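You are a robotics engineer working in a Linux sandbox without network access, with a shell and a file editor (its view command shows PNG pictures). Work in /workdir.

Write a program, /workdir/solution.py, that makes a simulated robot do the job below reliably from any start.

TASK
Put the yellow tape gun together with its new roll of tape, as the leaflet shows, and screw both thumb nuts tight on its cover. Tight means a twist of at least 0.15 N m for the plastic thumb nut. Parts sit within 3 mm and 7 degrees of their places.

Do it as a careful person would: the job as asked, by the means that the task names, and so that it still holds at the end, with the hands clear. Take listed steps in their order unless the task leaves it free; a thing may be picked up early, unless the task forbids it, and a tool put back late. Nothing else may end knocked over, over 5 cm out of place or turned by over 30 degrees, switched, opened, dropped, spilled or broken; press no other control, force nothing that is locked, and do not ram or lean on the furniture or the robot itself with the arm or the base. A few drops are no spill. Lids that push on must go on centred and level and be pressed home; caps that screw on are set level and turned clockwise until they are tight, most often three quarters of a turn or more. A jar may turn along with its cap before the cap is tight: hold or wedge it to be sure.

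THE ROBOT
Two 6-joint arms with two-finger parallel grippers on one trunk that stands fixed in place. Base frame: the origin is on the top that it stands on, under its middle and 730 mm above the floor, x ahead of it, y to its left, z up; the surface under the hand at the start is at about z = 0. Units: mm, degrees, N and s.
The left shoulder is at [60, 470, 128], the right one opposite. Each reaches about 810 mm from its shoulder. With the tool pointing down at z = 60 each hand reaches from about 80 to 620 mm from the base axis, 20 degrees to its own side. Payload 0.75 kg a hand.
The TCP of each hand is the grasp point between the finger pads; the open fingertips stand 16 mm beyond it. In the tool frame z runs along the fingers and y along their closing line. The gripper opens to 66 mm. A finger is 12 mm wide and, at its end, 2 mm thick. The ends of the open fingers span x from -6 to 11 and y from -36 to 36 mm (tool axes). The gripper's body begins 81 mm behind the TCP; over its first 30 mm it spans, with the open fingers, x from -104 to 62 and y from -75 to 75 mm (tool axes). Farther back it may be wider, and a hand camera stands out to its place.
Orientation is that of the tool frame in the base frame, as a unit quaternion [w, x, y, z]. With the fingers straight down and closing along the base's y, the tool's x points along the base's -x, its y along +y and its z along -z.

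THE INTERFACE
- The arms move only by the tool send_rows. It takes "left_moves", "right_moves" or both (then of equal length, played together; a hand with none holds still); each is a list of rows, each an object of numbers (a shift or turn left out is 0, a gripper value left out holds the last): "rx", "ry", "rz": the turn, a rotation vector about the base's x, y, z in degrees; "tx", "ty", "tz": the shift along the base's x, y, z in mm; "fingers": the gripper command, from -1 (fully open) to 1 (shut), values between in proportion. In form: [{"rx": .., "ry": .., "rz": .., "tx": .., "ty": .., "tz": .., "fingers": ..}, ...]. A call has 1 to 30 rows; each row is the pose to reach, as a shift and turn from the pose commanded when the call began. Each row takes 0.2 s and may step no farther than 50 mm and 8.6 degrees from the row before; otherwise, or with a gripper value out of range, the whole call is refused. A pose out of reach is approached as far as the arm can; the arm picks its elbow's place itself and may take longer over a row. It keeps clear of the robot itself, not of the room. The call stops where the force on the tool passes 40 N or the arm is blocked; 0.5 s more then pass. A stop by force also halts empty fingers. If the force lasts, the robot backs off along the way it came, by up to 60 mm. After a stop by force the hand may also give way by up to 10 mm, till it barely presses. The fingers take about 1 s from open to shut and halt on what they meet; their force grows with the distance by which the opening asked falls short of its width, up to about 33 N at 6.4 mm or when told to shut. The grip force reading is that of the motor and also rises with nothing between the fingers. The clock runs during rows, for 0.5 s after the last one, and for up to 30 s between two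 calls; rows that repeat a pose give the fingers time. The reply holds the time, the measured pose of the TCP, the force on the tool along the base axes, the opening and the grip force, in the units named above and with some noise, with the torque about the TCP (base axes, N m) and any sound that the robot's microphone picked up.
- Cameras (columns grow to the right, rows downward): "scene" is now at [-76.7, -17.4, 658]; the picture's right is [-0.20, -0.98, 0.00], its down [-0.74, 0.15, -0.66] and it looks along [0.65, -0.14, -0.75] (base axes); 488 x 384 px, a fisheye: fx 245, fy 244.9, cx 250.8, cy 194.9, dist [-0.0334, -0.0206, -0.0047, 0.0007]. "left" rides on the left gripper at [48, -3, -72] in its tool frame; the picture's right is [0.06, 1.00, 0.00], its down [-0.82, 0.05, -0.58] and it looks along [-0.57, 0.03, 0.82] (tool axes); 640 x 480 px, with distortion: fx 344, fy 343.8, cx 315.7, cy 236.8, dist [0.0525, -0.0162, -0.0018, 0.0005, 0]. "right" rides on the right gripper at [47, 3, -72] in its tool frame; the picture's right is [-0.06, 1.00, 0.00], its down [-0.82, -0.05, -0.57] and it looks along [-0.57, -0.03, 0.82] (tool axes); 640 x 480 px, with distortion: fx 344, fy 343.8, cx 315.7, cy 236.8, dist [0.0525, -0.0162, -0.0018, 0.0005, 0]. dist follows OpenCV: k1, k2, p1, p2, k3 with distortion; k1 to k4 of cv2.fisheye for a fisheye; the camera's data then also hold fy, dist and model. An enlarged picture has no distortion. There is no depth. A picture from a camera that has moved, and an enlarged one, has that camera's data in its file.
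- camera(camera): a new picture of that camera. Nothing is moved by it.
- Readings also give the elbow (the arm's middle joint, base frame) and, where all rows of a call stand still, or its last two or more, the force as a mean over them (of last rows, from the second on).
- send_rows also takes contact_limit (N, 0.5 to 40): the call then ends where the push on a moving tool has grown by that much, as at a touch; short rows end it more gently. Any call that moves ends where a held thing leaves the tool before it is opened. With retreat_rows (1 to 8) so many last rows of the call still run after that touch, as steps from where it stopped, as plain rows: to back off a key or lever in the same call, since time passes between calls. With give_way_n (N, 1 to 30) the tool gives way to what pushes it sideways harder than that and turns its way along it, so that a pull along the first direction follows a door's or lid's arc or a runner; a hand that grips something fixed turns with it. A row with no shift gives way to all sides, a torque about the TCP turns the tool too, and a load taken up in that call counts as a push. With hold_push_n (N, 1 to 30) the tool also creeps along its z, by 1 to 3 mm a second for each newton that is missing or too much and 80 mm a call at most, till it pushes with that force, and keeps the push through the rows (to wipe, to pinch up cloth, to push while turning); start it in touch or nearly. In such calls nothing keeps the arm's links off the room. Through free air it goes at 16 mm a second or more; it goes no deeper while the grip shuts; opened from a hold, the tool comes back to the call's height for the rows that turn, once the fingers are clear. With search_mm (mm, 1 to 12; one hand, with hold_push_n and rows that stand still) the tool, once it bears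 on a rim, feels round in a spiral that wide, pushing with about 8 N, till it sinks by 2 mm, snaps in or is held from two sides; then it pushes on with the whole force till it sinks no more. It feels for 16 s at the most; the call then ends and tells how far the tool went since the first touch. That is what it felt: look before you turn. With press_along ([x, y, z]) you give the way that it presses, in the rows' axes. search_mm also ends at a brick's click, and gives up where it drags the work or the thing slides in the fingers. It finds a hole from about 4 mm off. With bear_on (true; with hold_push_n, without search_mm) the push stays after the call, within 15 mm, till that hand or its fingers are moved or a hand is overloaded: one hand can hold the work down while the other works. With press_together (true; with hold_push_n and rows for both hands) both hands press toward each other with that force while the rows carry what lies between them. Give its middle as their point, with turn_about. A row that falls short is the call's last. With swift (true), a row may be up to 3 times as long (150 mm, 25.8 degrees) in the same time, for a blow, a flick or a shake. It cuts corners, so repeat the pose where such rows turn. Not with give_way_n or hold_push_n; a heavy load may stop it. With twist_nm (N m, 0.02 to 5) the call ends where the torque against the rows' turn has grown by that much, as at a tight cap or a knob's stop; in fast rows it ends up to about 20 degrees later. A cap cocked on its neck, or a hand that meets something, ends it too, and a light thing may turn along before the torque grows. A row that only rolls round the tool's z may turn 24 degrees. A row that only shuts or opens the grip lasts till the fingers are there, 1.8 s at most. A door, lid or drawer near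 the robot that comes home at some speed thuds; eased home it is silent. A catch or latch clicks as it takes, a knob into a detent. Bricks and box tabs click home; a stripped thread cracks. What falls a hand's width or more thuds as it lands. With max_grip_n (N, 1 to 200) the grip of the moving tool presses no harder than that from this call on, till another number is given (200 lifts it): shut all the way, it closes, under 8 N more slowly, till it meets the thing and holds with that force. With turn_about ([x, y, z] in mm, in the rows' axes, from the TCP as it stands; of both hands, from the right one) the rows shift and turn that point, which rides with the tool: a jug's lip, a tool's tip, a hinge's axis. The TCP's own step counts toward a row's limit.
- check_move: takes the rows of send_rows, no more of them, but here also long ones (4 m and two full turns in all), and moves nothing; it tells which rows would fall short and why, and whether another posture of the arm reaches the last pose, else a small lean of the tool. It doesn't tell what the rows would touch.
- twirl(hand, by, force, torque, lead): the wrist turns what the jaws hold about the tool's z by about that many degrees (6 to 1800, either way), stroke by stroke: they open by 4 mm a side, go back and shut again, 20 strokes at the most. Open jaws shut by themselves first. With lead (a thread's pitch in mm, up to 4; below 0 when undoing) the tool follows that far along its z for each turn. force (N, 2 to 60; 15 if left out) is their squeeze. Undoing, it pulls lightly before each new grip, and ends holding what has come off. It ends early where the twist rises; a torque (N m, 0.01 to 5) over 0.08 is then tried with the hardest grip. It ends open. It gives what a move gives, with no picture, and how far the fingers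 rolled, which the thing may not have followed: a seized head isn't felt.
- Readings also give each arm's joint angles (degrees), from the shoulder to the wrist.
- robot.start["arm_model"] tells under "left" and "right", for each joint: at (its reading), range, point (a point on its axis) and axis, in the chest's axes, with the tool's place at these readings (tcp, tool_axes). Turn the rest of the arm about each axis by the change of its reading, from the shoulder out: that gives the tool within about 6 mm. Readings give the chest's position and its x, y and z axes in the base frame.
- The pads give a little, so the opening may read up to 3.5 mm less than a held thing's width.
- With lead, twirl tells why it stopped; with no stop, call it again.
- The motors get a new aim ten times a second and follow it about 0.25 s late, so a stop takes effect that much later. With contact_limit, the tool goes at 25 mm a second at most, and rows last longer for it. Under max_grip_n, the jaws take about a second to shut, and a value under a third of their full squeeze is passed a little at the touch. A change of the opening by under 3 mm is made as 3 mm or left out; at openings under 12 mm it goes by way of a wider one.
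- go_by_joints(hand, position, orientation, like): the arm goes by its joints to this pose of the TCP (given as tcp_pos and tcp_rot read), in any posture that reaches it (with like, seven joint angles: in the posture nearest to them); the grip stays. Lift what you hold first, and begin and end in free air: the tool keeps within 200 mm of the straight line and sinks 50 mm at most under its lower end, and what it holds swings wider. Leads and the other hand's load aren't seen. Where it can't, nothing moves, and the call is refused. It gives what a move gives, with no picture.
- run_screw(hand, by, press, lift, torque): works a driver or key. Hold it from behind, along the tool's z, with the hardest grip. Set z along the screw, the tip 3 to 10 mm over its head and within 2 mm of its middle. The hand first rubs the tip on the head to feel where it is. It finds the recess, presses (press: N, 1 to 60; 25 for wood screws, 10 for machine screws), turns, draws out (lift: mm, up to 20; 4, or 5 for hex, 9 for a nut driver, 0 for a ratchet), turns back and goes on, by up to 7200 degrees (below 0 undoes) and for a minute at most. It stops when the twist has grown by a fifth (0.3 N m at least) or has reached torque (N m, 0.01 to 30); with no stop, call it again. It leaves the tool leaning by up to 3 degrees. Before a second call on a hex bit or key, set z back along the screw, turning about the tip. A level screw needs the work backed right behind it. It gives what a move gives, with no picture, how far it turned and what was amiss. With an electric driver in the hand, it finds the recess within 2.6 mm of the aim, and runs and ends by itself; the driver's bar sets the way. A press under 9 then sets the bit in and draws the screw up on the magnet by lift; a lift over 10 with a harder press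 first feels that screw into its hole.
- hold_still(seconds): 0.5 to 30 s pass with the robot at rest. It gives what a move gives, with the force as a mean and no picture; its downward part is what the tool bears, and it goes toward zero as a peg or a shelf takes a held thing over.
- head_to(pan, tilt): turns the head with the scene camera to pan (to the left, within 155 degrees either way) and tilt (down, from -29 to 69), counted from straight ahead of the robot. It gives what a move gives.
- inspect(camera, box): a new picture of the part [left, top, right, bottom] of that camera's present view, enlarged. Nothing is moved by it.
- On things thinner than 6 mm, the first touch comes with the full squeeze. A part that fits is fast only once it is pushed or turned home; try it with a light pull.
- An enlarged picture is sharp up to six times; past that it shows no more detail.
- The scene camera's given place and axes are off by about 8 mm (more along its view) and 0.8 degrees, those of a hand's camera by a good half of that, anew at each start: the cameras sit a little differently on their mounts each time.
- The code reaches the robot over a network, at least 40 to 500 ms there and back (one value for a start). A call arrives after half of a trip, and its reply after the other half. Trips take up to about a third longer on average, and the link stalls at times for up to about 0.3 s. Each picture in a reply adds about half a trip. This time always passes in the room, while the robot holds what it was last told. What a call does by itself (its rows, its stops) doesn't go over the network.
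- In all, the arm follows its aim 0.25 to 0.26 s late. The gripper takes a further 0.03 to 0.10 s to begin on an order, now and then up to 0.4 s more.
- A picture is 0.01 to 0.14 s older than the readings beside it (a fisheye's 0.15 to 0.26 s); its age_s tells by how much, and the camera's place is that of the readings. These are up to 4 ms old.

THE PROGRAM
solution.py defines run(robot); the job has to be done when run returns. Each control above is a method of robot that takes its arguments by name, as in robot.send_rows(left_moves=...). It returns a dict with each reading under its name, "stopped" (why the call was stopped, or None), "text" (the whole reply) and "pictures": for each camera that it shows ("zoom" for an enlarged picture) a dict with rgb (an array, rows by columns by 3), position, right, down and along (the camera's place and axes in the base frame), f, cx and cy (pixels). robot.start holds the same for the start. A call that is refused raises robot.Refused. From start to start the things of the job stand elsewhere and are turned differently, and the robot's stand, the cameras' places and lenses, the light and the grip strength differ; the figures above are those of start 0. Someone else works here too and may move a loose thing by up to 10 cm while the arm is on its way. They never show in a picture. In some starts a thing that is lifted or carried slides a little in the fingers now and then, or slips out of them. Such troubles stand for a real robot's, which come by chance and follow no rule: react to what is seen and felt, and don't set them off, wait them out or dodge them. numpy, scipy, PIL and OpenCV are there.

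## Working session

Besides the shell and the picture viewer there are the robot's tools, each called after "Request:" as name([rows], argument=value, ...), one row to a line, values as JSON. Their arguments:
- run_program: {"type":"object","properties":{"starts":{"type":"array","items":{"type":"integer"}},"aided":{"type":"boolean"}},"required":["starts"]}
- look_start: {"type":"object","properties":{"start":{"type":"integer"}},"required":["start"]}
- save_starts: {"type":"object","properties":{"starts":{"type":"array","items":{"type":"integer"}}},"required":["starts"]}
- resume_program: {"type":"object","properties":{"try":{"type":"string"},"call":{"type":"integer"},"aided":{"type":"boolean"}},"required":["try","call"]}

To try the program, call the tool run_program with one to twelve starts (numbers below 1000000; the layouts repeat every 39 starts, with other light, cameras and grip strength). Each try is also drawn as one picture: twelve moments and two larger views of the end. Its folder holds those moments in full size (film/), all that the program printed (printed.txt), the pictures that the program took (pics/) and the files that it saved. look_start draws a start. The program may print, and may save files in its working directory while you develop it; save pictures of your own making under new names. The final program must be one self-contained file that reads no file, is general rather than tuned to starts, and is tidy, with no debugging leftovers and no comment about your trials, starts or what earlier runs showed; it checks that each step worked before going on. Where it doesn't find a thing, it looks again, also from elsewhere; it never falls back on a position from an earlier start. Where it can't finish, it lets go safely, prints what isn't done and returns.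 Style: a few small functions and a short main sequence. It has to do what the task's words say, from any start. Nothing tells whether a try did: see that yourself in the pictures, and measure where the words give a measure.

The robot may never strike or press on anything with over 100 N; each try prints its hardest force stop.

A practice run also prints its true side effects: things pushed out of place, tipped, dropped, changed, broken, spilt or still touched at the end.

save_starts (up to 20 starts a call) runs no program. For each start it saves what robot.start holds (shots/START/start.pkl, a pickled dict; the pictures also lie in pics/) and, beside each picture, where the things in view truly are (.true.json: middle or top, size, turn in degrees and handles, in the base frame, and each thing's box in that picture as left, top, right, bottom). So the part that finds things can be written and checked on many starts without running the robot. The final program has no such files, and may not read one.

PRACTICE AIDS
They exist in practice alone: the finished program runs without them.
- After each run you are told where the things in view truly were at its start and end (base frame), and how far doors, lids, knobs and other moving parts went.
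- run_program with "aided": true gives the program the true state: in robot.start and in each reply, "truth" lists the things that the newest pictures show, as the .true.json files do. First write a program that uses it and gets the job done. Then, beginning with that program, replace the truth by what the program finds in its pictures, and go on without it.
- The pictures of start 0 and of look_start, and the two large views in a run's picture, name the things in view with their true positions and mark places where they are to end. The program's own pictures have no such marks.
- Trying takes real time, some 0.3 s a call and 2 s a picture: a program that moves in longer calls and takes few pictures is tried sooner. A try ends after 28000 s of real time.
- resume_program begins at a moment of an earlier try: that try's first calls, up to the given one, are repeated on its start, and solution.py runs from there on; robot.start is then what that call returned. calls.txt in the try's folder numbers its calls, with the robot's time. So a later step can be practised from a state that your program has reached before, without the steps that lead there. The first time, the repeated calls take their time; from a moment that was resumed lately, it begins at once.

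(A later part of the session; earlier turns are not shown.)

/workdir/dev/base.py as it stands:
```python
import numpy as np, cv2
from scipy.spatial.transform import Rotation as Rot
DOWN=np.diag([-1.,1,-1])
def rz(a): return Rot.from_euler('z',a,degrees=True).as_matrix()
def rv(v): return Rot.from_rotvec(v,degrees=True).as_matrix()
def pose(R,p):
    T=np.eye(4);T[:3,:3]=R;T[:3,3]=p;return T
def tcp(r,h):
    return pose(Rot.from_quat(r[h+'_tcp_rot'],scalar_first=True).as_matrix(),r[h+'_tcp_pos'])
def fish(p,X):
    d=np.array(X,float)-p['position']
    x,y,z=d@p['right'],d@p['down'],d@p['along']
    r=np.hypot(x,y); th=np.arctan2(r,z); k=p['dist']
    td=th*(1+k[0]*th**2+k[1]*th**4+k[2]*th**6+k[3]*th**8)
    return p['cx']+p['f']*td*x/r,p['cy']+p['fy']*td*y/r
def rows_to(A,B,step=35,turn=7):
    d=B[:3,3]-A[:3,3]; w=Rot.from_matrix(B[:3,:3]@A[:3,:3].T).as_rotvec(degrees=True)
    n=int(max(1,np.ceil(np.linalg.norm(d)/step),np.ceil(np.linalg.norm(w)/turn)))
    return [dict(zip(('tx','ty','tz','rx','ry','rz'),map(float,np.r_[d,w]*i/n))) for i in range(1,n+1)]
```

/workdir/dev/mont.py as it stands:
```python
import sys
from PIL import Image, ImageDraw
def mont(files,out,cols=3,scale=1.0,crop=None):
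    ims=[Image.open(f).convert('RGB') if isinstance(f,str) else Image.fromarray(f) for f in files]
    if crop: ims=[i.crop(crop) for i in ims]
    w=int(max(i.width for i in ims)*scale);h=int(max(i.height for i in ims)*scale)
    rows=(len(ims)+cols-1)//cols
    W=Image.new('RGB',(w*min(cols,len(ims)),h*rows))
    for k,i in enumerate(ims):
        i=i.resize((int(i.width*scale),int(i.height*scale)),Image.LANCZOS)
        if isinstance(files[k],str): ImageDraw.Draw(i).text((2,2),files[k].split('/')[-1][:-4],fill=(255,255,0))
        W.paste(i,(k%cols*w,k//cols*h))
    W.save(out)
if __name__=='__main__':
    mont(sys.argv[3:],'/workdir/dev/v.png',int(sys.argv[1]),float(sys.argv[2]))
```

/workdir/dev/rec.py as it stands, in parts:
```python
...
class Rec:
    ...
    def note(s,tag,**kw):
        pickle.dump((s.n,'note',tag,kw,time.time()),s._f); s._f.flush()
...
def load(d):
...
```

View /workdir/dev/v.png

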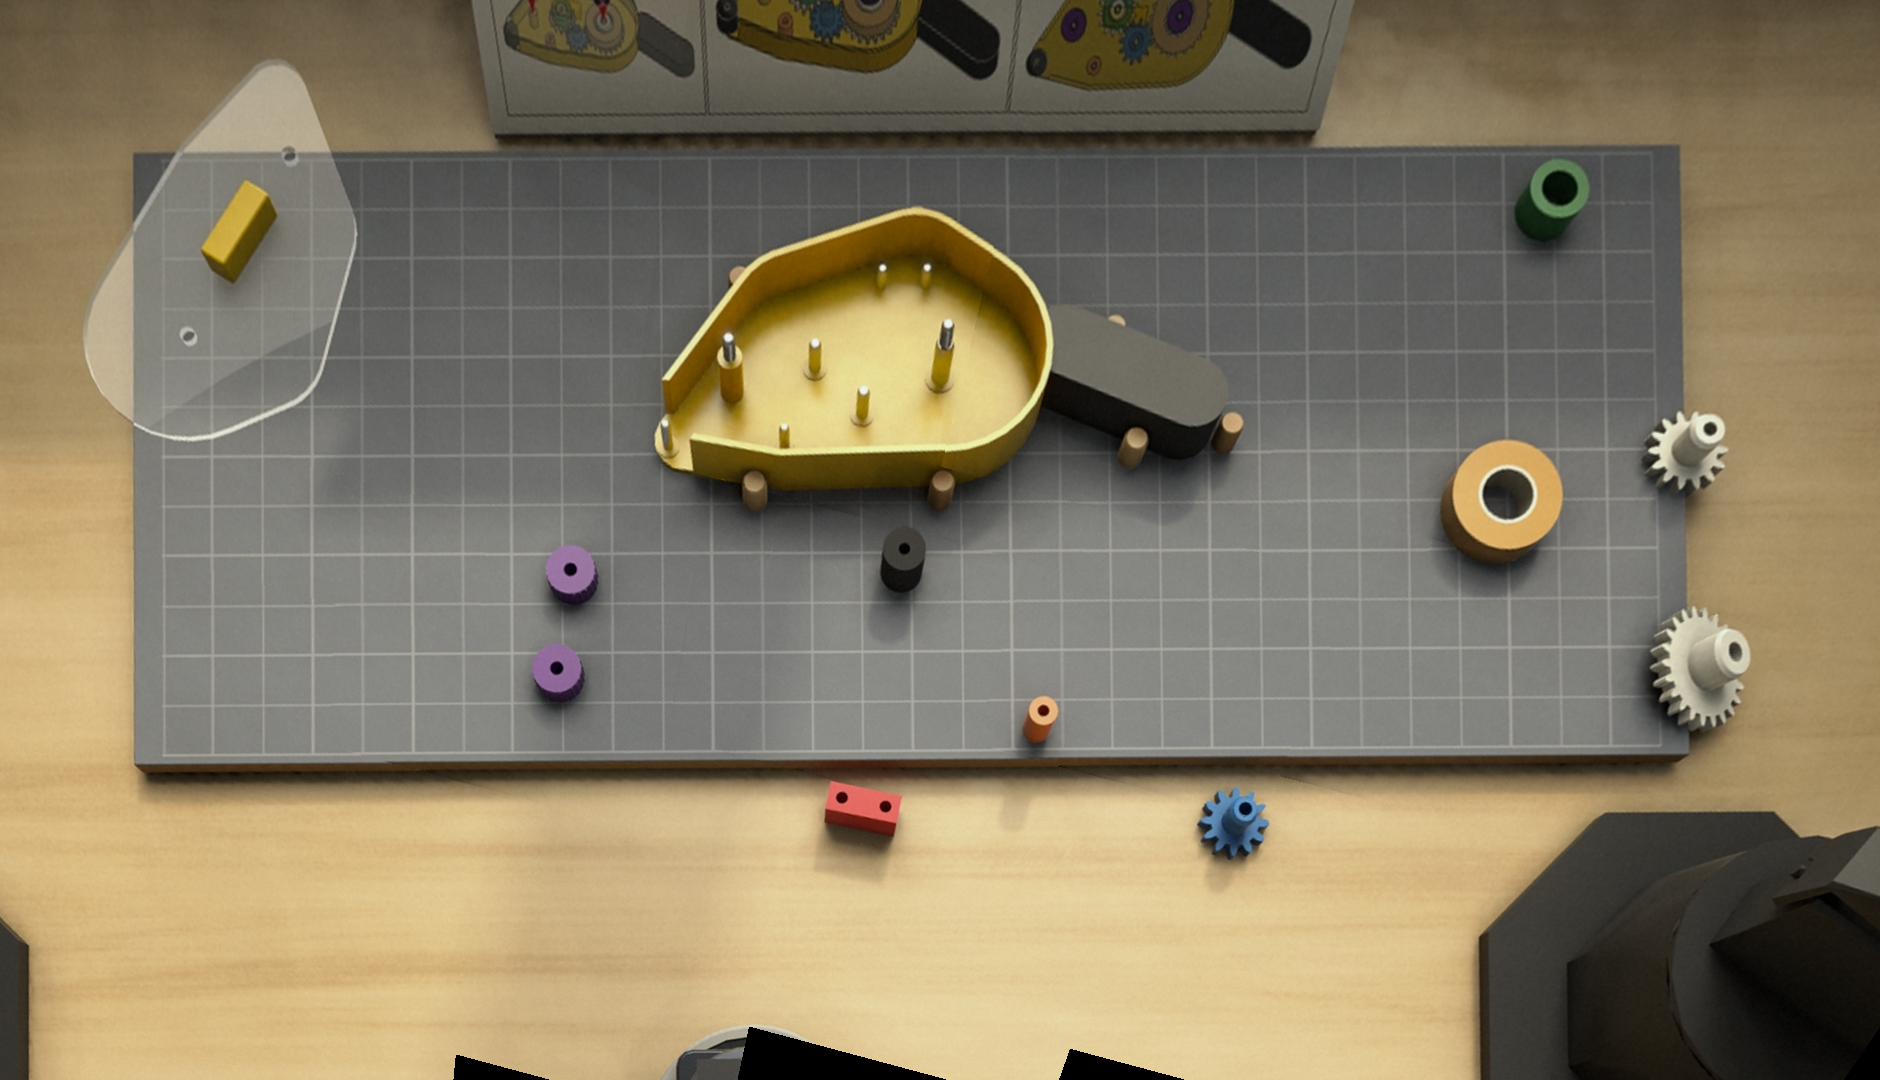

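```bash
cd /workdir && cat > solution.py <<'E'
import sys; sys.path.insert(0,'/workdir/dev')
from base import *; from rec import Rec
import time
def run(robot):
    robot=Rec(robot); r=robot.start
    cmd={h:pose(DOWN,r[h+'_tcp_pos']) for h in ('left','right')}
    def go(h,p,R=DOWN,**kw):
        B=pose(R,p); rows=rows_to(cmd[h],B)
        for w in rows: w.update(kw)
        r=robot.send_rows(**{h+'_moves':rows+rows[-1:]*2}); cmd[h]=B
        robot.note('cmd',hand=h,T=B)
        if r['stopped']: print(r['stopped'])
        return r
    robot.head_to(pan=-10,tilt=60)
    park={'left':[300,500,280],'right':[300,-640,300]}
    go('left',park['left']); go('right',park['right'])
    p=robot.camera(camera='scene')['pictures']['scene']
    robot.note('mosaic')
    for x in (220,420):
        for y in (260,90,-80,-250,-440):
            u,v=fish(p,[x,y,11]); h=36
            robot.inspect(camera='scene',box=[u-h,v-h,u+h,v+h])
    robot.note('poses')
    rng=np.random.default_rng(1)
    for h,s in (('right',-1),('left',1)):
        go(h,[330,s*60,200])
        robot.inspect(camera=h,box=[0,0,640,480]); robot.hold_still(seconds=.5)
        for i in range(44):
            while True:
                near=i<22
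                P=np.array([rng.uniform(280,420),rng.uniform(-200,120),rng.uniform(90,150)]) if near else np.array([rng.uniform(190,430),s*rng.uniform(0,430 if s<0 else 280),rng.uniform(90,160)])
                d=P[:2]-[60,s*470]; yaw=np.degrees(np.arctan2(d[1],d[0]))*.5+rng.uniform(-80,80)*min(1,i/8)
                R=rz(yaw)@rv([0,rng.uniform(-25,25)*(i%3==2),0])@DOWN
                w=P-200*R[:,2]
                if 200<np.hypot(*(w[:2]-[60,s*470])) and np.linalg.norm(w-[60,s*470,128])<590 and w[0]<450: break
            go(h,P,R,fingers=float(rng.choice([-1,-1,-.5,0,.4,.7])))
            robot.inspect(camera=h,box=[0,0,640,480]); robot.hold_still(seconds=.5)
        go(h,[300,s*300,200]); go(h,park[h])
    robot.note('gripper')
    go('right',[300,-200,130],fingers=0.)
    go('left',[300,250,220],rz(-90)@DOWN,fingers=-1.)
    go('left',[300,100,220],rz(-90)@rv([0,-50,0])@DOWN)
    for yaw in (0,90):
        go('right',[300,-200,130],rz(yaw)@DOWN)
        robot.inspect(camera='left',box=[120,40,520,340])
        robot.inspect(camera='left',box=[0,0,640,480])
        robot.inspect(camera='right',box=[0,0,640,480])
        for k in range(1):
            p=robot.camera(camera='left')['pictures']['left']; d=np.array([300,-200,135.])-p['position']
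            u=p['cx']+p['f']*(d@p['right'])/(d@p['along']); v=p['cy']+p['f']*(d@p['down'])/(d@p['along'])
            robot.inspect(camera='left',box=[u-70,v-55,u+70,v+55])
E
```

```text
(no output)
```

Request:
run_program(starts=[0,3,9,5])

```text
start 0: the program ran to its end; ended at 431 s after 303 calls; force stops 0; side effects: none; picture: runs/007_start0/film.png
truly, at the start (base frame, mm): large reel gear middle [232.0, -475.0, 20.0], turned -119.0 degrees; idler gear middle [160.0, -243.0, 11.0], turned -3.0 degrees; small winding gear middle [340.0, -467.0, 22.0], turned 64.0 degrees; adhesive tape roll middle [314.0, -373.0, 17.0], turned -20.0 degrees; take-up spool middle [465.0, -400.0, 18.0], turned 125.0 degrees; nose roller middle [285.0, -75.0, 21.0], turned 110.0 degrees; reel guard middle [166.0, -55.0, 9.0], turned -102.0 degrees; tape gun cover middle [440.0, 252.0, 19.0], turned 147.0 degrees; plastic thumb nut middle [281.0, 89.0, 16.0], turned 127.0 degrees; plastic thumb nut middle [232.0, 96.0, 16.0], turned -38.0 degrees; grey project board middle [345.0, -80.0, 13.0], turned -90.0 degrees; tape gun body middle [386.0, -92.0, 30.0], turned -90.0 degrees; tape gun leaflet middle [610.0, -80.0, 133.0], turned -90.0 degrees; white tray middle [230.0, -680.0, 14.0], turned -90.0 degrees
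truly, at the end (base frame, mm): large reel gear middle [232.0, -475.0, 20.0], turned -119.0 degrees; idler gear middle [160.0, -243.0, 11.0], turned -3.0 degrees; small winding gear middle [340.0, -467.0, 22.0], turned 64.0 degrees; adhesive tape roll middle [314.0, -373.0, 17.0], turned -20.0 degrees; take-up spool middle [465.0, -400.0, 18.0], turned 125.0 degrees; guide roller middle [205.0, -142.0, 21.0], turned 88.0 degrees; nose roller middle [285.0, -75.0, 21.0], turned 110.0 degrees; reel guard middle [166.0, -55.0, 9.0], turned -102.0 degrees; tape gun cover middle [440.0, 252.0, 19.0], turned 147.0 degrees; plastic thumb nut middle [281.0, 89.0, 16.0], turned 127.0 degrees; plastic thumb nut middle [232.0, 96.0, 16.0], turned -38.0 degrees; tape gun body middle [386.0, -92.0, 30.0], turned -90.0 degrees; grey project board middle [345.0, -80.0, 13.0], turned -90.0 degrees; tape gun leaflet middle [610.0, -80.0, 133.0], turned -90.0 degrees

start 3: the program ran to its end; ended at 391 s after 303 calls; force stops 0; side effects: none; picture: runs/007_start3/film.png
truly, at the start (base frame, mm): large reel gear middle [271.0, -408.0, 22.0], turned 86.0 degrees; idler gear middle [237.0, -33.0, 22.0], turned -32.0 degrees; small winding gear middle [345.0, -265.0, 22.0], turned -90.0 degrees; adhesive tape roll middle [369.0, -401.0, 17.0], turned -118.0 degrees; take-up spool middle [453.0, -356.0, 18.0], turned 119.0 degrees; guide roller middle [262.0, -343.0, 21.0], turned -2.0 degrees; nose roller middle [242.0, -178.0, 21.0], turned 108.0 degrees; reel guard middle [159.0, -134.0, 9.0], turned -95.0 degrees; tape gun cover middle [340.0, 286.0, 19.0], turned 154.0 degrees; plastic thumb nut middle [191.0, 261.0, 16.0], turned 130.0 degrees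; plastic thumb nut middle [266.0, 90.0, 16.0], turned -104.0 degrees; grey project board middle [345.0, -30.0, 13.0], turned -90.0 degrees; tape gun body middle [386.0, -42.0, 30.0], turned -90.0 degrees; tape gun leaflet middle [610.0, -30.0, 133.0], turned -90.0 degrees; white tray middle [230.0, -630.0, 14.0], turned -90.0 degrees
truly, at the end (base frame, mm): large reel gear middle [271.0, -408.0, 22.0], turned 86.0 degrees; idler gear middle [237.0, -33.0, 22.0], turned -32.0 degrees; small winding gear middle [345.0, -265.0, 22.0], turned -90.0 degrees; adhesive tape roll middle [369.0, -401.0, 17.0], turned -118.0 degrees; take-up spool middle [453.0, -356.0, 18.0], turned 119.0 degrees; guide roller middle [262.0, -343.0, 21.0], turned -2.0 degrees; nose roller middle [242.0, -178.0, 21.0], turned 108.0 degrees; reel guard middle [159.0, -134.0, 9.0], turned -95.0 degrees; tape gun cover middle [340.0, 286.0, 19.0], turned 154.0 degrees; plastic thumb nut middle [191.0, 261.0, 16.0], turned 130.0 degrees; plastic thumb nut middle [266.0, 90.0, 16.0], turned -104.0 degrees; tape gun body middle [386.0, -42.0, 30.0], turned -90.0 degrees; grey project board middle [345.0, -30.0, 13.0], turned -90.0 degrees; tape gun leaflet middle [610.0, -30.0, 133.0], turned -90.0 degrees; white tray middle [230.0, -630.0, 14.0], turned -90.0 degrees

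start 9: the program ran to its end; ended at 453 s after 303 calls; force stops 0; side effects: none; picture: runs/007_start9/film.png
truly, at the start (base frame, mm): large reel gear middle [265.0, -155.0, 22.0], turned -90.0 degrees; idler gear middle [198.0, -70.0, 22.0], turned 16.0 degrees; small winding gear middle [377.0, -436.0, 22.0], turned -16.0 degrees; adhesive tape roll middle [455.0, -515.0, 17.0], turned -40.0 degrees; take-up spool middle [448.0, -397.0, 18.0], turned 76.0 degrees; nose roller middle [152.0, -225.0, 10.0], turned 27.0 degrees; reel guard middle [160.0, 135.0, 9.0], turned 134.0 degrees; tape gun cover middle [407.0, 156.0, 19.0], turned 83.0 degrees; plastic thumb nut middle [250.0, -28.0, 16.0], turned -102.0 degrees; plastic thumb nut middle [270.0, 235.0, 16.0], turned -132.0 degrees; wooden stamp middle [290.0, 620.0, 11.0], turned -82.0 degrees; box leaflet middle [518.0, 780.0, 133.0], turned -90.0 degrees; tape gun body middle [386.0, -142.0, 30.0], turned -90.0 degrees; grey project board middle [345.0, -130.0, 13.0], turned -90.0 degrees
truly, at the end (base frame, mm): large reel gear middle [265.0, -155.0, 22.0], turned -90.0 degrees; idler gear middle [198.0, -70.0, 22.0], turned 16.0 degrees; small winding gear middle [377.0, -436.0, 22.0], turned -16.0 degrees; adhesive tape roll middle [455.0, -515.0, 17.0], turned -40.0 degrees; take-up spool middle [448.0, -397.0, 18.0], turned 76.0 degrees; guide roller middle [253.0, -393.0, 21.0], turned 136.0 degrees; nose roller middle [152.0, -225.0, 10.0], turned 27.0 degrees; reel guard middle [160.0, 135.0, 9.0], turned 134.0 degrees; tape gun cover middle [407.0, 156.0, 19.0], turned 83.0 degrees; plastic thumb nut middle [250.0, -28.0, 16.0], turned -102.0 degrees;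 plastic thumb nut middle [270.0, 235.0, 16.0], turned -132.0 degrees; tape gun body middle [386.0, -142.0, 30.0], turned -90.0 degrees; grey project board middle [345.0, -130.0, 13.0], turned -90.0 degrees; tape gun leaflet middle [610.0, -130.0, 133.0], turned -90.0 degrees

start 5: the program ran to its end; ended at 464 s after 303 calls; force stops 0; side effects: none; picture: runs/007_start5/film.png
truly, at the start (base frame, mm): large reel gear middle [258.0, -134.0, 22.0], turned -43.0 degrees; idler gear middle [151.0, -248.0, 11.0], turned -164.0 degrees; small winding gear middle [328.0, -418.0, 22.0], turned -146.0 degrees; adhesive tape roll middle [516.0, -318.0, 13.0], turned 117.0 degrees; take-up spool middle [457.0, -412.0, 18.0], turned -144.0 degrees; nose roller middle [246.0, -26.0, 21.0], turned 113.0 degrees; reel guard middle [174.0, -108.0, 7.0], turned 113.0 degrees; tape gun cover middle [391.0, 240.0, 19.0], turned -90.0 degrees; plastic thumb nut middle [77.0, 115.0, 5.0], turned 141.0 degrees; plastic thumb nut middle [193.0, -22.0, 16.0], turned 124.0 degrees; wooden stamp middle [290.0, 720.0, 11.0], turned -82.0 degrees; tape gun body middle [386.0, -42.0, 30.0], turned -90.0 degrees; box leaflet middle [519.0, 880.0, 133.0], turned -90.0 degrees; grey project board middle [345.0, -30.0, 13.0], turned -90.0 degrees
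truly, at the end (base frame, mm): large reel gear middle [258.0, -134.0, 22.0], turned -43.0 degrees; idler gear middle [151.0, -248.0, 11.0], turned -164.0 degrees; small winding gear middle [328.0, -418.0, 22.0], turned -146.0 degrees; adhesive tape roll middle [516.0, -318.0, 13.0], turned 117.0 degrees; take-up spool middle [457.0, -412.0, 18.0], turned -144.0 degrees; guide roller middle [200.0, -373.0, 21.0], turned -94.0 degrees; nose roller middle [246.0, -26.0, 21.0], turned 113.0 degrees; reel guard middle [174.0, -108.0, 7.0], turned 113.0 degrees; tape gun cover middle [391.0, 240.0, 19.0], turned -90.0 degrees; plastic thumb nut middle [77.0, 115.0, 5.0], turned 141.0 degrees; plastic thumb nut middle [193.0, -22.0, 16.0], turned 124.0 degrees; tape gun body middle [386.0, -42.0, 30.0], turned -90.0 degrees; grey project board middle [345.0, -30.0, 13.0], turned -90.0 degrees; tape gun leaflet middle [613.0, 28.0, 133.0], turned -90.0 degrees; white tray middle [230.0, -630.0, 14.0], turned -90.0 degrees
```

```bash
cd /workdir; python3 dev/mont.py 3 1 $(ls runs/007_start3/pics/*zoom.png | tail -8)
```

```text
(no output)
```

View /workdir/dev/v.png

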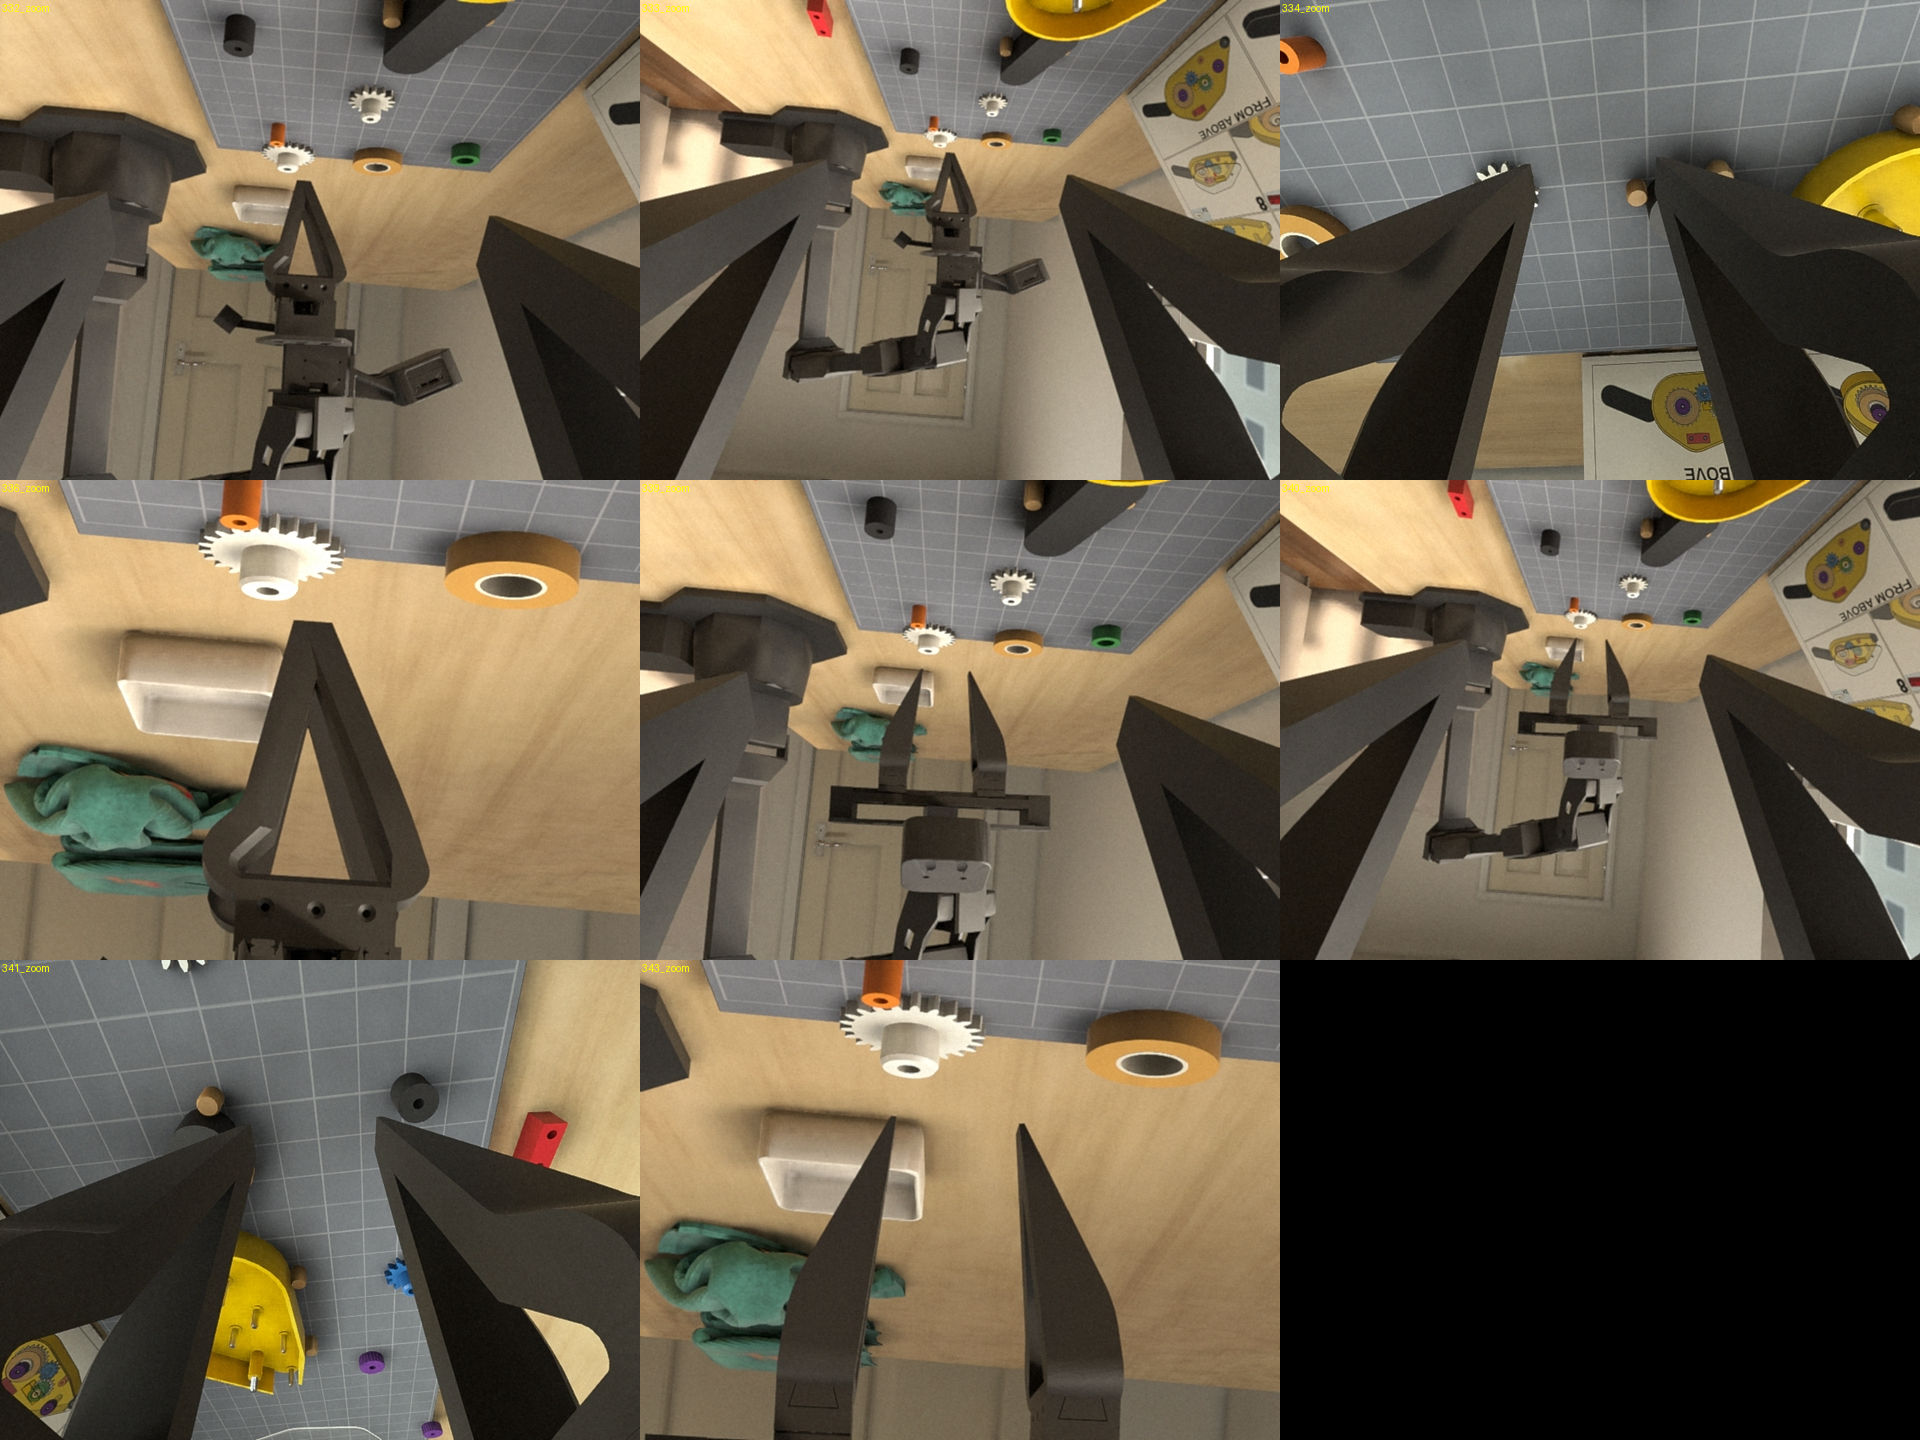

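```bash
cd /workdir && cat > dev/vis0.py <<'E'
"""first version of grid localisation, for offline calibration"""
from base import *
from scipy.ndimage import gaussian_filter1d as gf
def camT(p): return pose(Rot.from_matrix(np.c_[p['right'],p['down'],p['along']]).as_matrix(),p['position'])
def inv(T): return np.linalg.inv(T)
def app(T,P): return P@T[:3,:3].T+T[:3,3]
def proj(p,T,P):
    C=(P-T[:3,3])@T[:3,:3]; z=np.maximum(C[...,2:],1e-3)
    return C[...,:2]/z*p['f']+[p['cx'],p['cy']]
def samp(im,uv):
    s=uv.shape[:-1]; uv=uv.reshape(s[0],-1,2).astype('f4')
    return cv2.remap(im,uv,None,cv2.INTER_LINEAR,borderMode=cv2.BORDER_REPLICATE).reshape(s+im.shape[2:])
def twist(x,c):
    R=Rot.from_rotvec(x[3:]).as_matrix(); return pose(R,c-R@c+x[:3])
def gridpts():
    P=[];N=[]
    for i in range(-6,7):
        for j in range(-15,15):
            for f in (6,12.5,19): P.append([i*25,j*25+f,11]);N.append([1,0,0])
    for j in range(-15,16):
        for i in range(-6,6):
            for f in (6,12.5,19): P.append([i*25+f,j*25,11]);N.append([0,1,0])
    return np.array(P,float),np.array(N,float)
GP,GN=gridpts()
def measure(p,T,R,GP=GP):
    if 'L' not in p: p['L']=np.log(p['rgb'].astype('f4').mean(2)+12)
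    uv=proj(p,T,GP); h,w=p['L'].shape
    k=np.flatnonzero((uv[:,0]>4)&(uv[:,0]<w-5)&(uv[:,1]>4)&(uv[:,1]<h-5))
    if len(k)<3: return k[:0],np.zeros(0),np.zeros(0)
    P,N=GP[k],GN[k]; A=N[:,[1,0,2]]
    s=np.arange(-R-2,R+2.01,.15); a=np.linspace(-3,3,7)
    prof=samp(p['L'],proj(p,T,P[:,None,None]+s[None,:,None,None]*N[:,None,None]+a[None,None,:,None]*A[:,None,None])).mean(2)
    g=gf(prof,2.,axis=1); m=10
    c=g[:,m:-m]; l=g[:,:-2*m]; r=g[:,2*m:]
    sc=c-(l+r)/2; ok=c-np.maximum(l,r)-.3*abs(l-r)
    ok[(sc<np.roll(sc,1,1))|(sc<np.roll(sc,-1,1))]=0; ok[:,[0,-1]]=0
    i=ok.argmax(1).clip(1,ok.shape[1]-2); n=np.arange(len(i))
    y0,y1,y2=sc[n,i-1],sc[n,i],sc[n,i+1]
    off=s[m:-m][i]+.15*.5*(y0-y2)/np.minimum(y0-2*y1+y2,-1e-9)
    good=(ok[n,i]>.035)&(ok[n,i]<.45)
    px=np.linalg.norm(proj(p,T,P+N*.5)-proj(p,T,P-N*.5),axis=1)
    return k[good],off[good],px[good]
def solve(T,P,N,off,px,scale):
    o=T[:3,3]; rays=(P+N*off[:,None]-o)@T[:3,:3]
    for sc in scale:
        o=T[:3,3]; D=rays@T[:3,:3].T; X=o+D*((11-o[2])/D[:,2])[:,None]
        r=((X-P)*N).sum(1); g=N.copy(); g[:,2]=-(D*N).sum(1)/D[:,2]
        J=np.c_[g,np.cross(X-o,g)]; sig=np.hypot(.12,.2/px)
        w=1/(1+(r/sc)**2)**2/sig**2
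        H=J.T@(J*w[:,None])+np.diag([1e-3]*3+[10]*3)
        T=twist(-np.linalg.solve(H,J.T@(w*r)),o)@T
    return T,r,H
def gridfit(ps,T,Rs=(9,4,1.5),GP=GP):
    for R in Rs:
        k,off,px=map(np.concatenate,zip(*[measure(p,T,R,GP) for p in ps]))
        T,r,H=solve(T,GP[k],GN[k],off,px,np.geomspace(R,.4,10))
    return T,k,r,H,px
def ortho(p,T,xs,ys,z):
    X=np.stack(np.broadcast_arrays(xs[:,None],ys[None],z),-1)
    return cv2.remap(p['rgb'],proj(p,T,X).astype('f4'),None,cv2.INTER_CUBIC)
def level(p,T):
    """rotation from line segments"""
    seg=cv2.createLineSegmentDetector().detect(cv2.equalizeHist(cv2.cvtColor(p['rgb'],cv2.COLOR_RGB2GRAY)))[0][:,0]
    ln=np.hypot(*(seg[:,:2]-seg[:,2:]).T); seg=seg[ln>15]; ln=ln[ln>15]
    f=lambda u:np.c_[(u-[p['cx'],p['cy']])/p['f'],np.ones(len(u))]
    n=np.cross(f(seg[:,:2]),f(seg[:,2:])); n/=np.linalg.norm(n,axis=1)[:,None]
    g=np.arange(-8,8.1,1.); W=np.stack(np.meshgrid(g,g,g),-1).reshape(-1,3); Rs=rv(W)@T[:3,:3]
    e=np.minimum(abs(Rs[:,0]@n.T),abs(Rs[:,1]@n.T))
    sc=np.exp(-(e/.015)**2)@np.minimum(ln,50)
    return pose(Rs[sc.argmax()],T[:3,3])
E
cat > dev/cal1.py <<'E'
import sys,pickle,time; sys.path.insert(0,'/workdir/dev')
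from vis0 import *; from rec import load,pic
np.set_printoptions(precision=2,suppress=True,linewidth=170)
out={}
for s,by in ((0,-80),(3,-30),(9,-130),(5,-30)):
    L=load(f'runs/007_start{s}'); B=pose(np.eye(3),[345,by,0]); sec=None; mos=[]; data=[]
    for i,e in enumerate(L):
        if e[1]=='note':
            if e[2]=='cmd': cmd=e[3]['T']
            else: sec=e[2]
        elif e[1]=='inspect' and sec=='mosaic': mos.append(pic(e))
        elif e[1]=='inspect' and sec=='poses':
            p=pic(e); T0=inv(B)@camT(p); h=e[2]['camera']
            T1=level(p,T0); best=None
            for dz in (0,-8,8):
                T,k,r,H,px=gridfit([p],pose(np.eye(3),[0,0,dz])@T1,(11,5,1.5))
                n=(abs(r)<.4).sum()
                if best is None or n>best[0]: best=(n,T,k,r,H)
                if n>.75*len(r): break
            n,T,k,r,H=best
            if s==0 and len(data)%4==0: print(h,n,len(r),np.std(r[abs(r)<.6]).round(3),T[:3,3]-T0[:3,3],Rot.from_matrix(T[:3,:3]@T0[:3,:3].T).as_rotvec(degrees=True),np.sqrt(np.diag(inv(H)))[:3])
            q={a:b for a,b in p.items() if a not in('rgb','L')}
            before=[x for x in L[:i] if x[1]=='send_rows'][-1][3]
            data.append(dict(h=h,p=q,T=T,T0=T0,n=n,k=k,r=r,H=H,read=L[i+1][3],before=before,cmd=cmd))
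    T0=inv(B)@camT(mos[0]); T,k,r,H,px=gridfit(mos,T0,(12,8,4,1.5))
    print('scene',s,(abs(r)<.4).sum(),len(r),np.std(r[abs(r)<.6]),T[:3,3]-T0[:3,3],Rot.from_matrix(T[:3,:3]@T0[:3,:3].T).as_rotvec(degrees=True))
    out[s]=dict(B=B,data=data,scene=(T,k,r),model=L[0][3]['arm_model'],start=L[0][3])
pickle.dump(out,open('dev/cal1.pkl','wb'))
E
time python3 dev/cal1.py
```

```text
right 456 473 0.165 [5.35 1.08 2.46] [ 1.22  2.51 -0.34] [0.09 0.07 0.04]
right 359 365 0.145 [1.3  3.58 0.94] [ 1.56  2.22 -1.25] [0.06 0.06 0.04]
right 146 151 0.154 [-0.97  2.96  0.38] [ 1.64  2.09 -1.47] [0.06 0.07 0.05]
right 300 317 0.16 [-2.89 -0.26  1.88] [ 1.57  2.33 -1.26] [0.06 0.04 0.05]
right 170 170 0.152 [ 8.78 -1.69  1.53] [ 1.55  2.38 -1.04] [0.12 0.06 0.04]
right 352 357 0.134 [8.15 0.83 2.52] [ 0.87  2.7  -1.21] [0.04 0.03 0.03]
right 279 280 0.146 [5.44 3.45 0.59] [ 1.84  1.83 -1.69] [0.07 0.07 0.05]
right 412 421 0.127 [4.65 3.09 2.27] [ 0.63  2.64 -1.24] [0.06 0.07 0.04]
right 304 309 0.142 [6.42 1.55 2.  ] [ 1.37  2.42 -1.04] [0.09 0.06 0.05]
right 526 560 0.182 [-0.54  3.62  1.83] [ 0.77  2.37 -1.55] [0.04 0.04 0.04]
right 361 384 0.196 [-1.22  0.66  0.8 ] [ 1.51  2.34 -0.66] [0.07 0.05 0.05]
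right 153 159 0.141 [2.61 3.18 1.99] [ 1.29  2.34 -1.15] [0.07 0.08 0.05]
left 260 268 0.133 [ -9.04 -11.67  -2.9 ] [-4.8   2.83  3.74] [0.05 0.05 0.05]
left 421 457 0.2 [-0.42 -8.76 -2.68] [-4.19  0.51  4.98] [0.06 0.06 0.04]
left 259 275 0.177 [ -8.82 -10.55  -5.16] [-4.01  1.12  4.76] [0.06 0.07 0.04]
left 348 371 0.184 [-3.28 -8.86 -4.09] [-3.71  0.2   4.84] [0.15 0.08 0.05]
left 419 448 0.185 [12.37 -6.35 -7.37] [-3.84  0.52  4.6 ] [0.08 0.04 0.04]
left 238 254 0.194 [-4.32 13.33 -5.16] [-3.89 -0.38  5.53] [0.08 0.08 0.08]
left 451 476 0.19 [11.01 -3.76 -7.82] [-3.8   0.15  4.98] [0.07 0.03 0.05]
left 520 545 0.201 [ 14.55 -12.68  -4.79] [-3.83  1.34  5.37] [0.03 0.04 0.04]
left 735 786 0.188 [ 9.66 -9.67 -7.1 ] [-3.71  0.61  5.48] [0.04 0.04 0.05]
left 482 509 0.184 [-3.   15.36 -1.76] [-4.15  1.76  4.56] [0.05 0.06 0.05]
left 432 481 0.226 [-15.16  -3.69  -8.33] [-3.74  0.32  5.22] [0.07 0.05 0.04]
scene 0 3078 3254 0.18901550408394832 [ 3.34  0.12 -2.37] [-0.09 -0.63 -0.41]
scene 3 3015 3171 0.19441220710572843 [  3.57 -20.87   6.37] [ 0.94 -0.23  0.07]
scene 9 3209 3357 0.18907736995162855 [-0.09  2.92 -1.72] [-0.35 -0.09 -0.27]
scene 5 941 1938 0.30156516584143717 [47.14  4.31 46.91] [-0.34  4.33  0.27]
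real	1m5.299s
user	1m39.188s
sys	0m7.295s
```

```bash
cd /workdir && cat > dev/cal2.py <<'E'
import sys,pickle,time; sys.path.insert(0,'/workdir/dev')
from vis0 import *
from scipy.optimize import least_squares
np.set_printoptions(precision=2,suppress=True,linewidth=170)
out=pickle.load(open('dev/cal1.pkl','rb'))
if __name__=='__main__':
  for s in out:
    K=np.concatenate([d['k'] for d in out[s]['data']]);R=np.concatenate([d['r'] for d in out[s]['data']])
    if s not in (0,9): continue
    _,K,R=out[s]['scene']
    print(np.array([np.median(R[(GN[K,0]==1)&(GP[K,0]==i*25)]) for i in range(-6,7)]))
    print(np.array([np.median(R[(GN[K,1]==1)&(GP[K,1]==i*25)]) for i in range(-15,16)]))
def ry(a): return rv([0,a,0])
def rx(a): return rv([a,0,0])
L1,L2,L3=305.94,300.,199.7
def fk(q,side,full=False,dl=(0,0,0)):
    """q: six angles in the right arm's convention"""
    R=rz(q[0]); p=np.array([60,side*470,128.]); pts=[p,p]; ax=[R[:,2],R[:,1]]
    R=R@ry(q[1]); p=p+R@np.array([60,0,300.])*(1+dl[0]/306); pts.append(p); ax.append(R[:,1])
    R=R@ry(q[2]-90); p=p+R[:,0]*(L2+dl[1]); pts+= [p,p,p]; ax.append(R[:,0])
    R=R@rx(q[3]); ax.append(R[:,1]); R=R@ry(q[4]); ax.append(R[:,0]); R=R@rx(q[5])@ry(90)
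    T=pose(R,p+R[:,2]*(L3+dl[2]))
    return (T,np.array(pts),np.array(ax)) if full else T
def qread(r,h):
    q=np.array(r[h+'_joint angles'])[[0,1,3,4,5,6]]
    return q*([1,1,1,1,1,1] if h=='right' else [-1,1,1,-1,1,-1])
def diff(A,B): return np.r_[A[:3,3]-B[:3,3],Rot.from_matrix(A[:3,:3]@B[:3,:3].T).as_rotvec(degrees=True)]
def ik(T,side):
    w=T[:3,3]-L3*T[:3,2]-[60,side*470,128]; q0=np.degrees(np.arctan2(w[1],w[0])); r=np.hypot(w[0],w[1]); d=np.hypot(r,w[2])
    a=np.arccos(np.clip((L1**2+d*d-L2**2)/(2*L1*d),-1,1)); b=np.arccos(np.clip((L2**2+d*d-L1**2)/(2*L2*d),-1,1)); e=np.arctan2(w[2],r)
    q1=90-np.degrees(e+a)-np.degrees(np.arctan2(60,300)); q2=np.degrees(b-e)-q1+90
    M=(rz(q0)@ry(q1+q2-90)).T@T[:3,:3]@ry(-90)
    return np.r_[q0,q1,q2,Rot.from_matrix(M).as_euler('XYX',degrees=True)]
if __name__=='__main__':
  for s in out:
    for h,side in (('right',-1),('left',1)):
        D=[d for d in out[s]['data'] if d['h']==h]
        E=np.array([diff(fk(qread(d['read'],h),side),tcp(d['read'],h)) for d in D]); print(s,h,'fk',E.mean(0),E.std(0))
        E=np.array([ik(tcp(d['read'],h),side)-qread(d['read'],h) for d in D]); print('   ik',E.mean(0),E.std(0))
        st=out[s]['start']; M=inv(tcp(st,h))@camT(st['pictures'][h]); print('   mount',M[:3,3],Rot.from_matrix(M[:3,:3]).as_rotvec(degrees=True),st['pictures'][h]['f'])
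E
python3 dev/cal2.py
```

```text
[ 0.11 -0.09  0.09 -0.12  0.02 -0.24 -0.07  0.1  -0.11 -0.33  0.16 -0.06  0.1 ]
[-0.03 -0.01 -0.32  0.08 -0.1   0.1   0.03  0.06 -0.28  0.13 -0.    0.11 -0.03  0.11 -0.19  0.15  0.02  0.05 -0.21  0.02 -0.25  0.01 -0.05  0.35 -0.4  -0.08  0.12  0.27
 -0.04  0.26 -0.55]
[ 0.1  -0.1   0.08 -0.15  0.06 -0.18  0.01  0.2  -0.06 -0.32  0.19 -0.01  0.11]
[-0.09 -0.04 -0.33  0.08 -0.07  0.13  0.05  0.09 -0.27  0.14  0.    0.11 -0.02  0.08 -0.23  0.09 -0.05  0.   -0.25  0.04 -0.26  0.   -0.01  0.35 -0.42 -0.15  0.16  0.24
 -0.16  0.24 -0.63]
0 right fk [ 0.18  0.28 -0.16 -0.03  0.03  0.03] [0.29 0.23 0.34 0.07 0.05 0.06]
   ik [-0.   -0.11  0.14 -0.   -0.07  0.03] [0.04 0.06 0.08 0.05 0.09 0.06]
   mount [ 47.93   3.61 -71.73] [-26.84 -28.54  90.14] 344.0
0 left fk [ 0.17 -0.27 -0.12  0.02  0.03 -0.05] [0.25 0.25 0.33 0.07 0.06 0.06]
   ik [-0.   -0.1   0.13  0.02 -0.06 -0.05] [0.04 0.06 0.09 0.06 0.09 0.07]
   mount [ 47.67  -3.74 -71.17] [-28.11 -26.49  83.59] 344.0
3 right fk [ 0.15  0.31 -0.17 -0.01  0.05  0.05] [0.23 0.22 0.3  0.06 0.07 0.06]
   ik [ 0.   -0.1   0.12 -0.03 -0.05  0.06] [0.04 0.05 0.07 0.06 0.08 0.07]
   mount [ 48.13   2.57 -71.63] [-26.86 -28.46  90.25] 344.0
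3 left fk [ 0.13 -0.29 -0.23  0.03  0.04 -0.04] [0.21 0.23 0.33 0.08 0.05 0.07]
   ik [-0.   -0.11  0.13  0.02 -0.07 -0.05] [0.04 0.05 0.06 0.06 0.07 0.08]
   mount [ 47.06  -2.6  -70.67] [-27.97 -26.39  83.62] 344.0
9 right fk [ 0.16  0.32 -0.11 -0.01  0.04  0.03] [0.26 0.22 0.34 0.06 0.07 0.06]
   ik [ 0.   -0.1   0.13 -0.02 -0.07  0.04] [0.04 0.04 0.06 0.06 0.06 0.06]
   mount [ 48.12   2.97 -71.63] [-26.9  -28.39  90.32] 344.0
9 left fk [ 0.17 -0.25 -0.19  0.    0.04 -0.03] [0.3  0.23 0.37 0.07 0.07 0.05]
   ik [-0.01 -0.09  0.1   0.03 -0.04 -0.04] [0.04 0.06 0.09 0.07 0.08 0.06]
   mount [ 46.77  -3.12 -70.84] [-28.01 -26.44  83.69] 344.0
5 right fk [ 0.22  0.39 -0.06  0.    0.04  0.06] [0.25 0.27 0.34 0.06 0.06 0.07]
   ik [ 0.   -0.11  0.16 -0.03 -0.07  0.07] [0.03 0.05 0.07 0.05 0.08 0.06]
   mount [ 48.32   3.07 -71.73] [-26.91 -28.54  90.22] 344.0
5 left fk [ 0.17 -0.34 -0.06  0.01  0.02 -0.05] [0.25 0.24 0.29 0.06 0.05 0.06]
   ik [ 0.   -0.1   0.15  0.01 -0.07 -0.04] [0.04 0.05 0.08 0.06 0.09 0.08]
   mount [ 46.91  -3.49 -71.23] [-28.06 -26.46  83.57] 344.0
```

```bash
cd /workdir && cat > dev/cal3.py <<'E'
from cal2 import *
def grav(q,side):
    T,pts,ax=fk(q,side,True)
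    coms=[((pts[1]+pts[2])/2,.8,1),((pts[2]+pts[3])/2,.75,2),(pts[3]+T[:3,2]*70,.6,4),(pts[3]+T[:3,2]*80-T[:3,0]*60,.1,5)]
    tau=np.zeros(6)
    for c,m,j in coms:
        tau[:j+1]+=(np.cross(c-pts[:j+1],[0,0,-9.81e-3*m])*ax[:j+1]).sum(1)
    return tau
if __name__=='__main__':
 for s in out:
  for h,side in (('right',-1),('left',1)):
    D=[d for d in out[s]['data'] if d['h']==h]; B=out[s]['B']
    st=out[s]['start']; M=inv(tcp(st,h))@camT(st['pictures'][h])
    Q=np.array([ik(B@d['T0']@inv(M),side) for d in D]); G=np.array([grav(q,side) for q in Q])
    C=np.array([ik(d['cmd'],side) for d in D]); S=np.tanh((C-Q-np.median(C-Q,0))/.03)
    Tt=[B@d['T'] for d in D]
    def res(x,raw=False):
        E=[]
        for q,g,sg,T in zip(Q,G,S,Tt):
            A=twist(np.r_[x[18:21],np.radians(x[21:24])],np.array([60,side*470,0]))@fk(q+x[:6]+x[6:12]*g+x[24:30]*sg+x[30:36]*(q-Q.mean(0))/100,side,dl=x[36:39])@twist(np.r_[x[12:15],np.radians(x[15:18])],M[:3,3])@M
            e=diff(T,A); e[:2]=(e[:2]+12.5)%25-12.5; E.append(e)
        E=np.array(E)
        if raw: return E
        return np.r_[(E/sg0).ravel(),x/pr]
    x=np.zeros(39)
    print('==',s,h)
    for name,pr,sg0 in (('pre',[3]*6+[1e-4]*6+[3]*3+[.4]*3+[1e-4]*21,[50]*3+[.2]*3),
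                    ('off+mount',[3]*6+[1e-4]*6+[3]*3+[.4]*3+[1e-4]*21,[1]*3+[.2]*3),
                    ('+flex',[3]*6+[1]*6+[3]*3+[.4]*3+[1e-4]*21,[.3]*3+[.1]*3),
                    ('+lash',[3]*6+[1]*6+[3]*3+[.4]*3+[1e-4]*6+[1]*6+[1e-4]*9,[.3]*3+[.1]*3),
                    ('+gain',[3]*6+[1]*6+[3]*3+[.4]*3+[1e-4]*6+[1]*6+[1]*6+[1e-4]*3,[.3]*3+[.1]*3),
                    ('+base',[3]*6+[1]*6+[3]*3+[.4]*3+[3]*3+[.5]*3+[1]*6+[1]*6+[2]*3,[.3]*3+[.1]*3)):
        x=least_squares(res,x,loss='cauchy',f_scale=2,x_scale=pr,max_nfev=8).x; E=res(x,True)
        if name!='pre': print(name,1.48*np.median(abs(E),0))
        if name in('+lash','+base'): print('   off',x[:6],'flex',x[6:12],'mount',x[12:18],'\n   lash',x[24:30],*(('base',x[18:24],'gain',x[30:36],'len',x[36:]) if name=='+base' else ()))
  if s==3: break
E
cd /workdir && time PYTHONPATH=dev OMP_NUM_THREADS=1 python3 dev/cal3.py
```

```text
Traceback (most recent call last):
  File "/workdir/dev/cal3.py", line 1, in <module>
    from cal2 import *
  File "/workdir/dev/cal2.py", line 2, in <module>
    from vis0 import *
  File "/workdir/dev/vis0.py", line 2, in <module>
    from base import *
  File "/workdir/dev/base.py", line 1, in <module>
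    import numpy as np, cv2
ModuleNotFoundError: No module named 'cv2'

real	0m0.094s
user	0m0.083s
sys	0m0.007s
```

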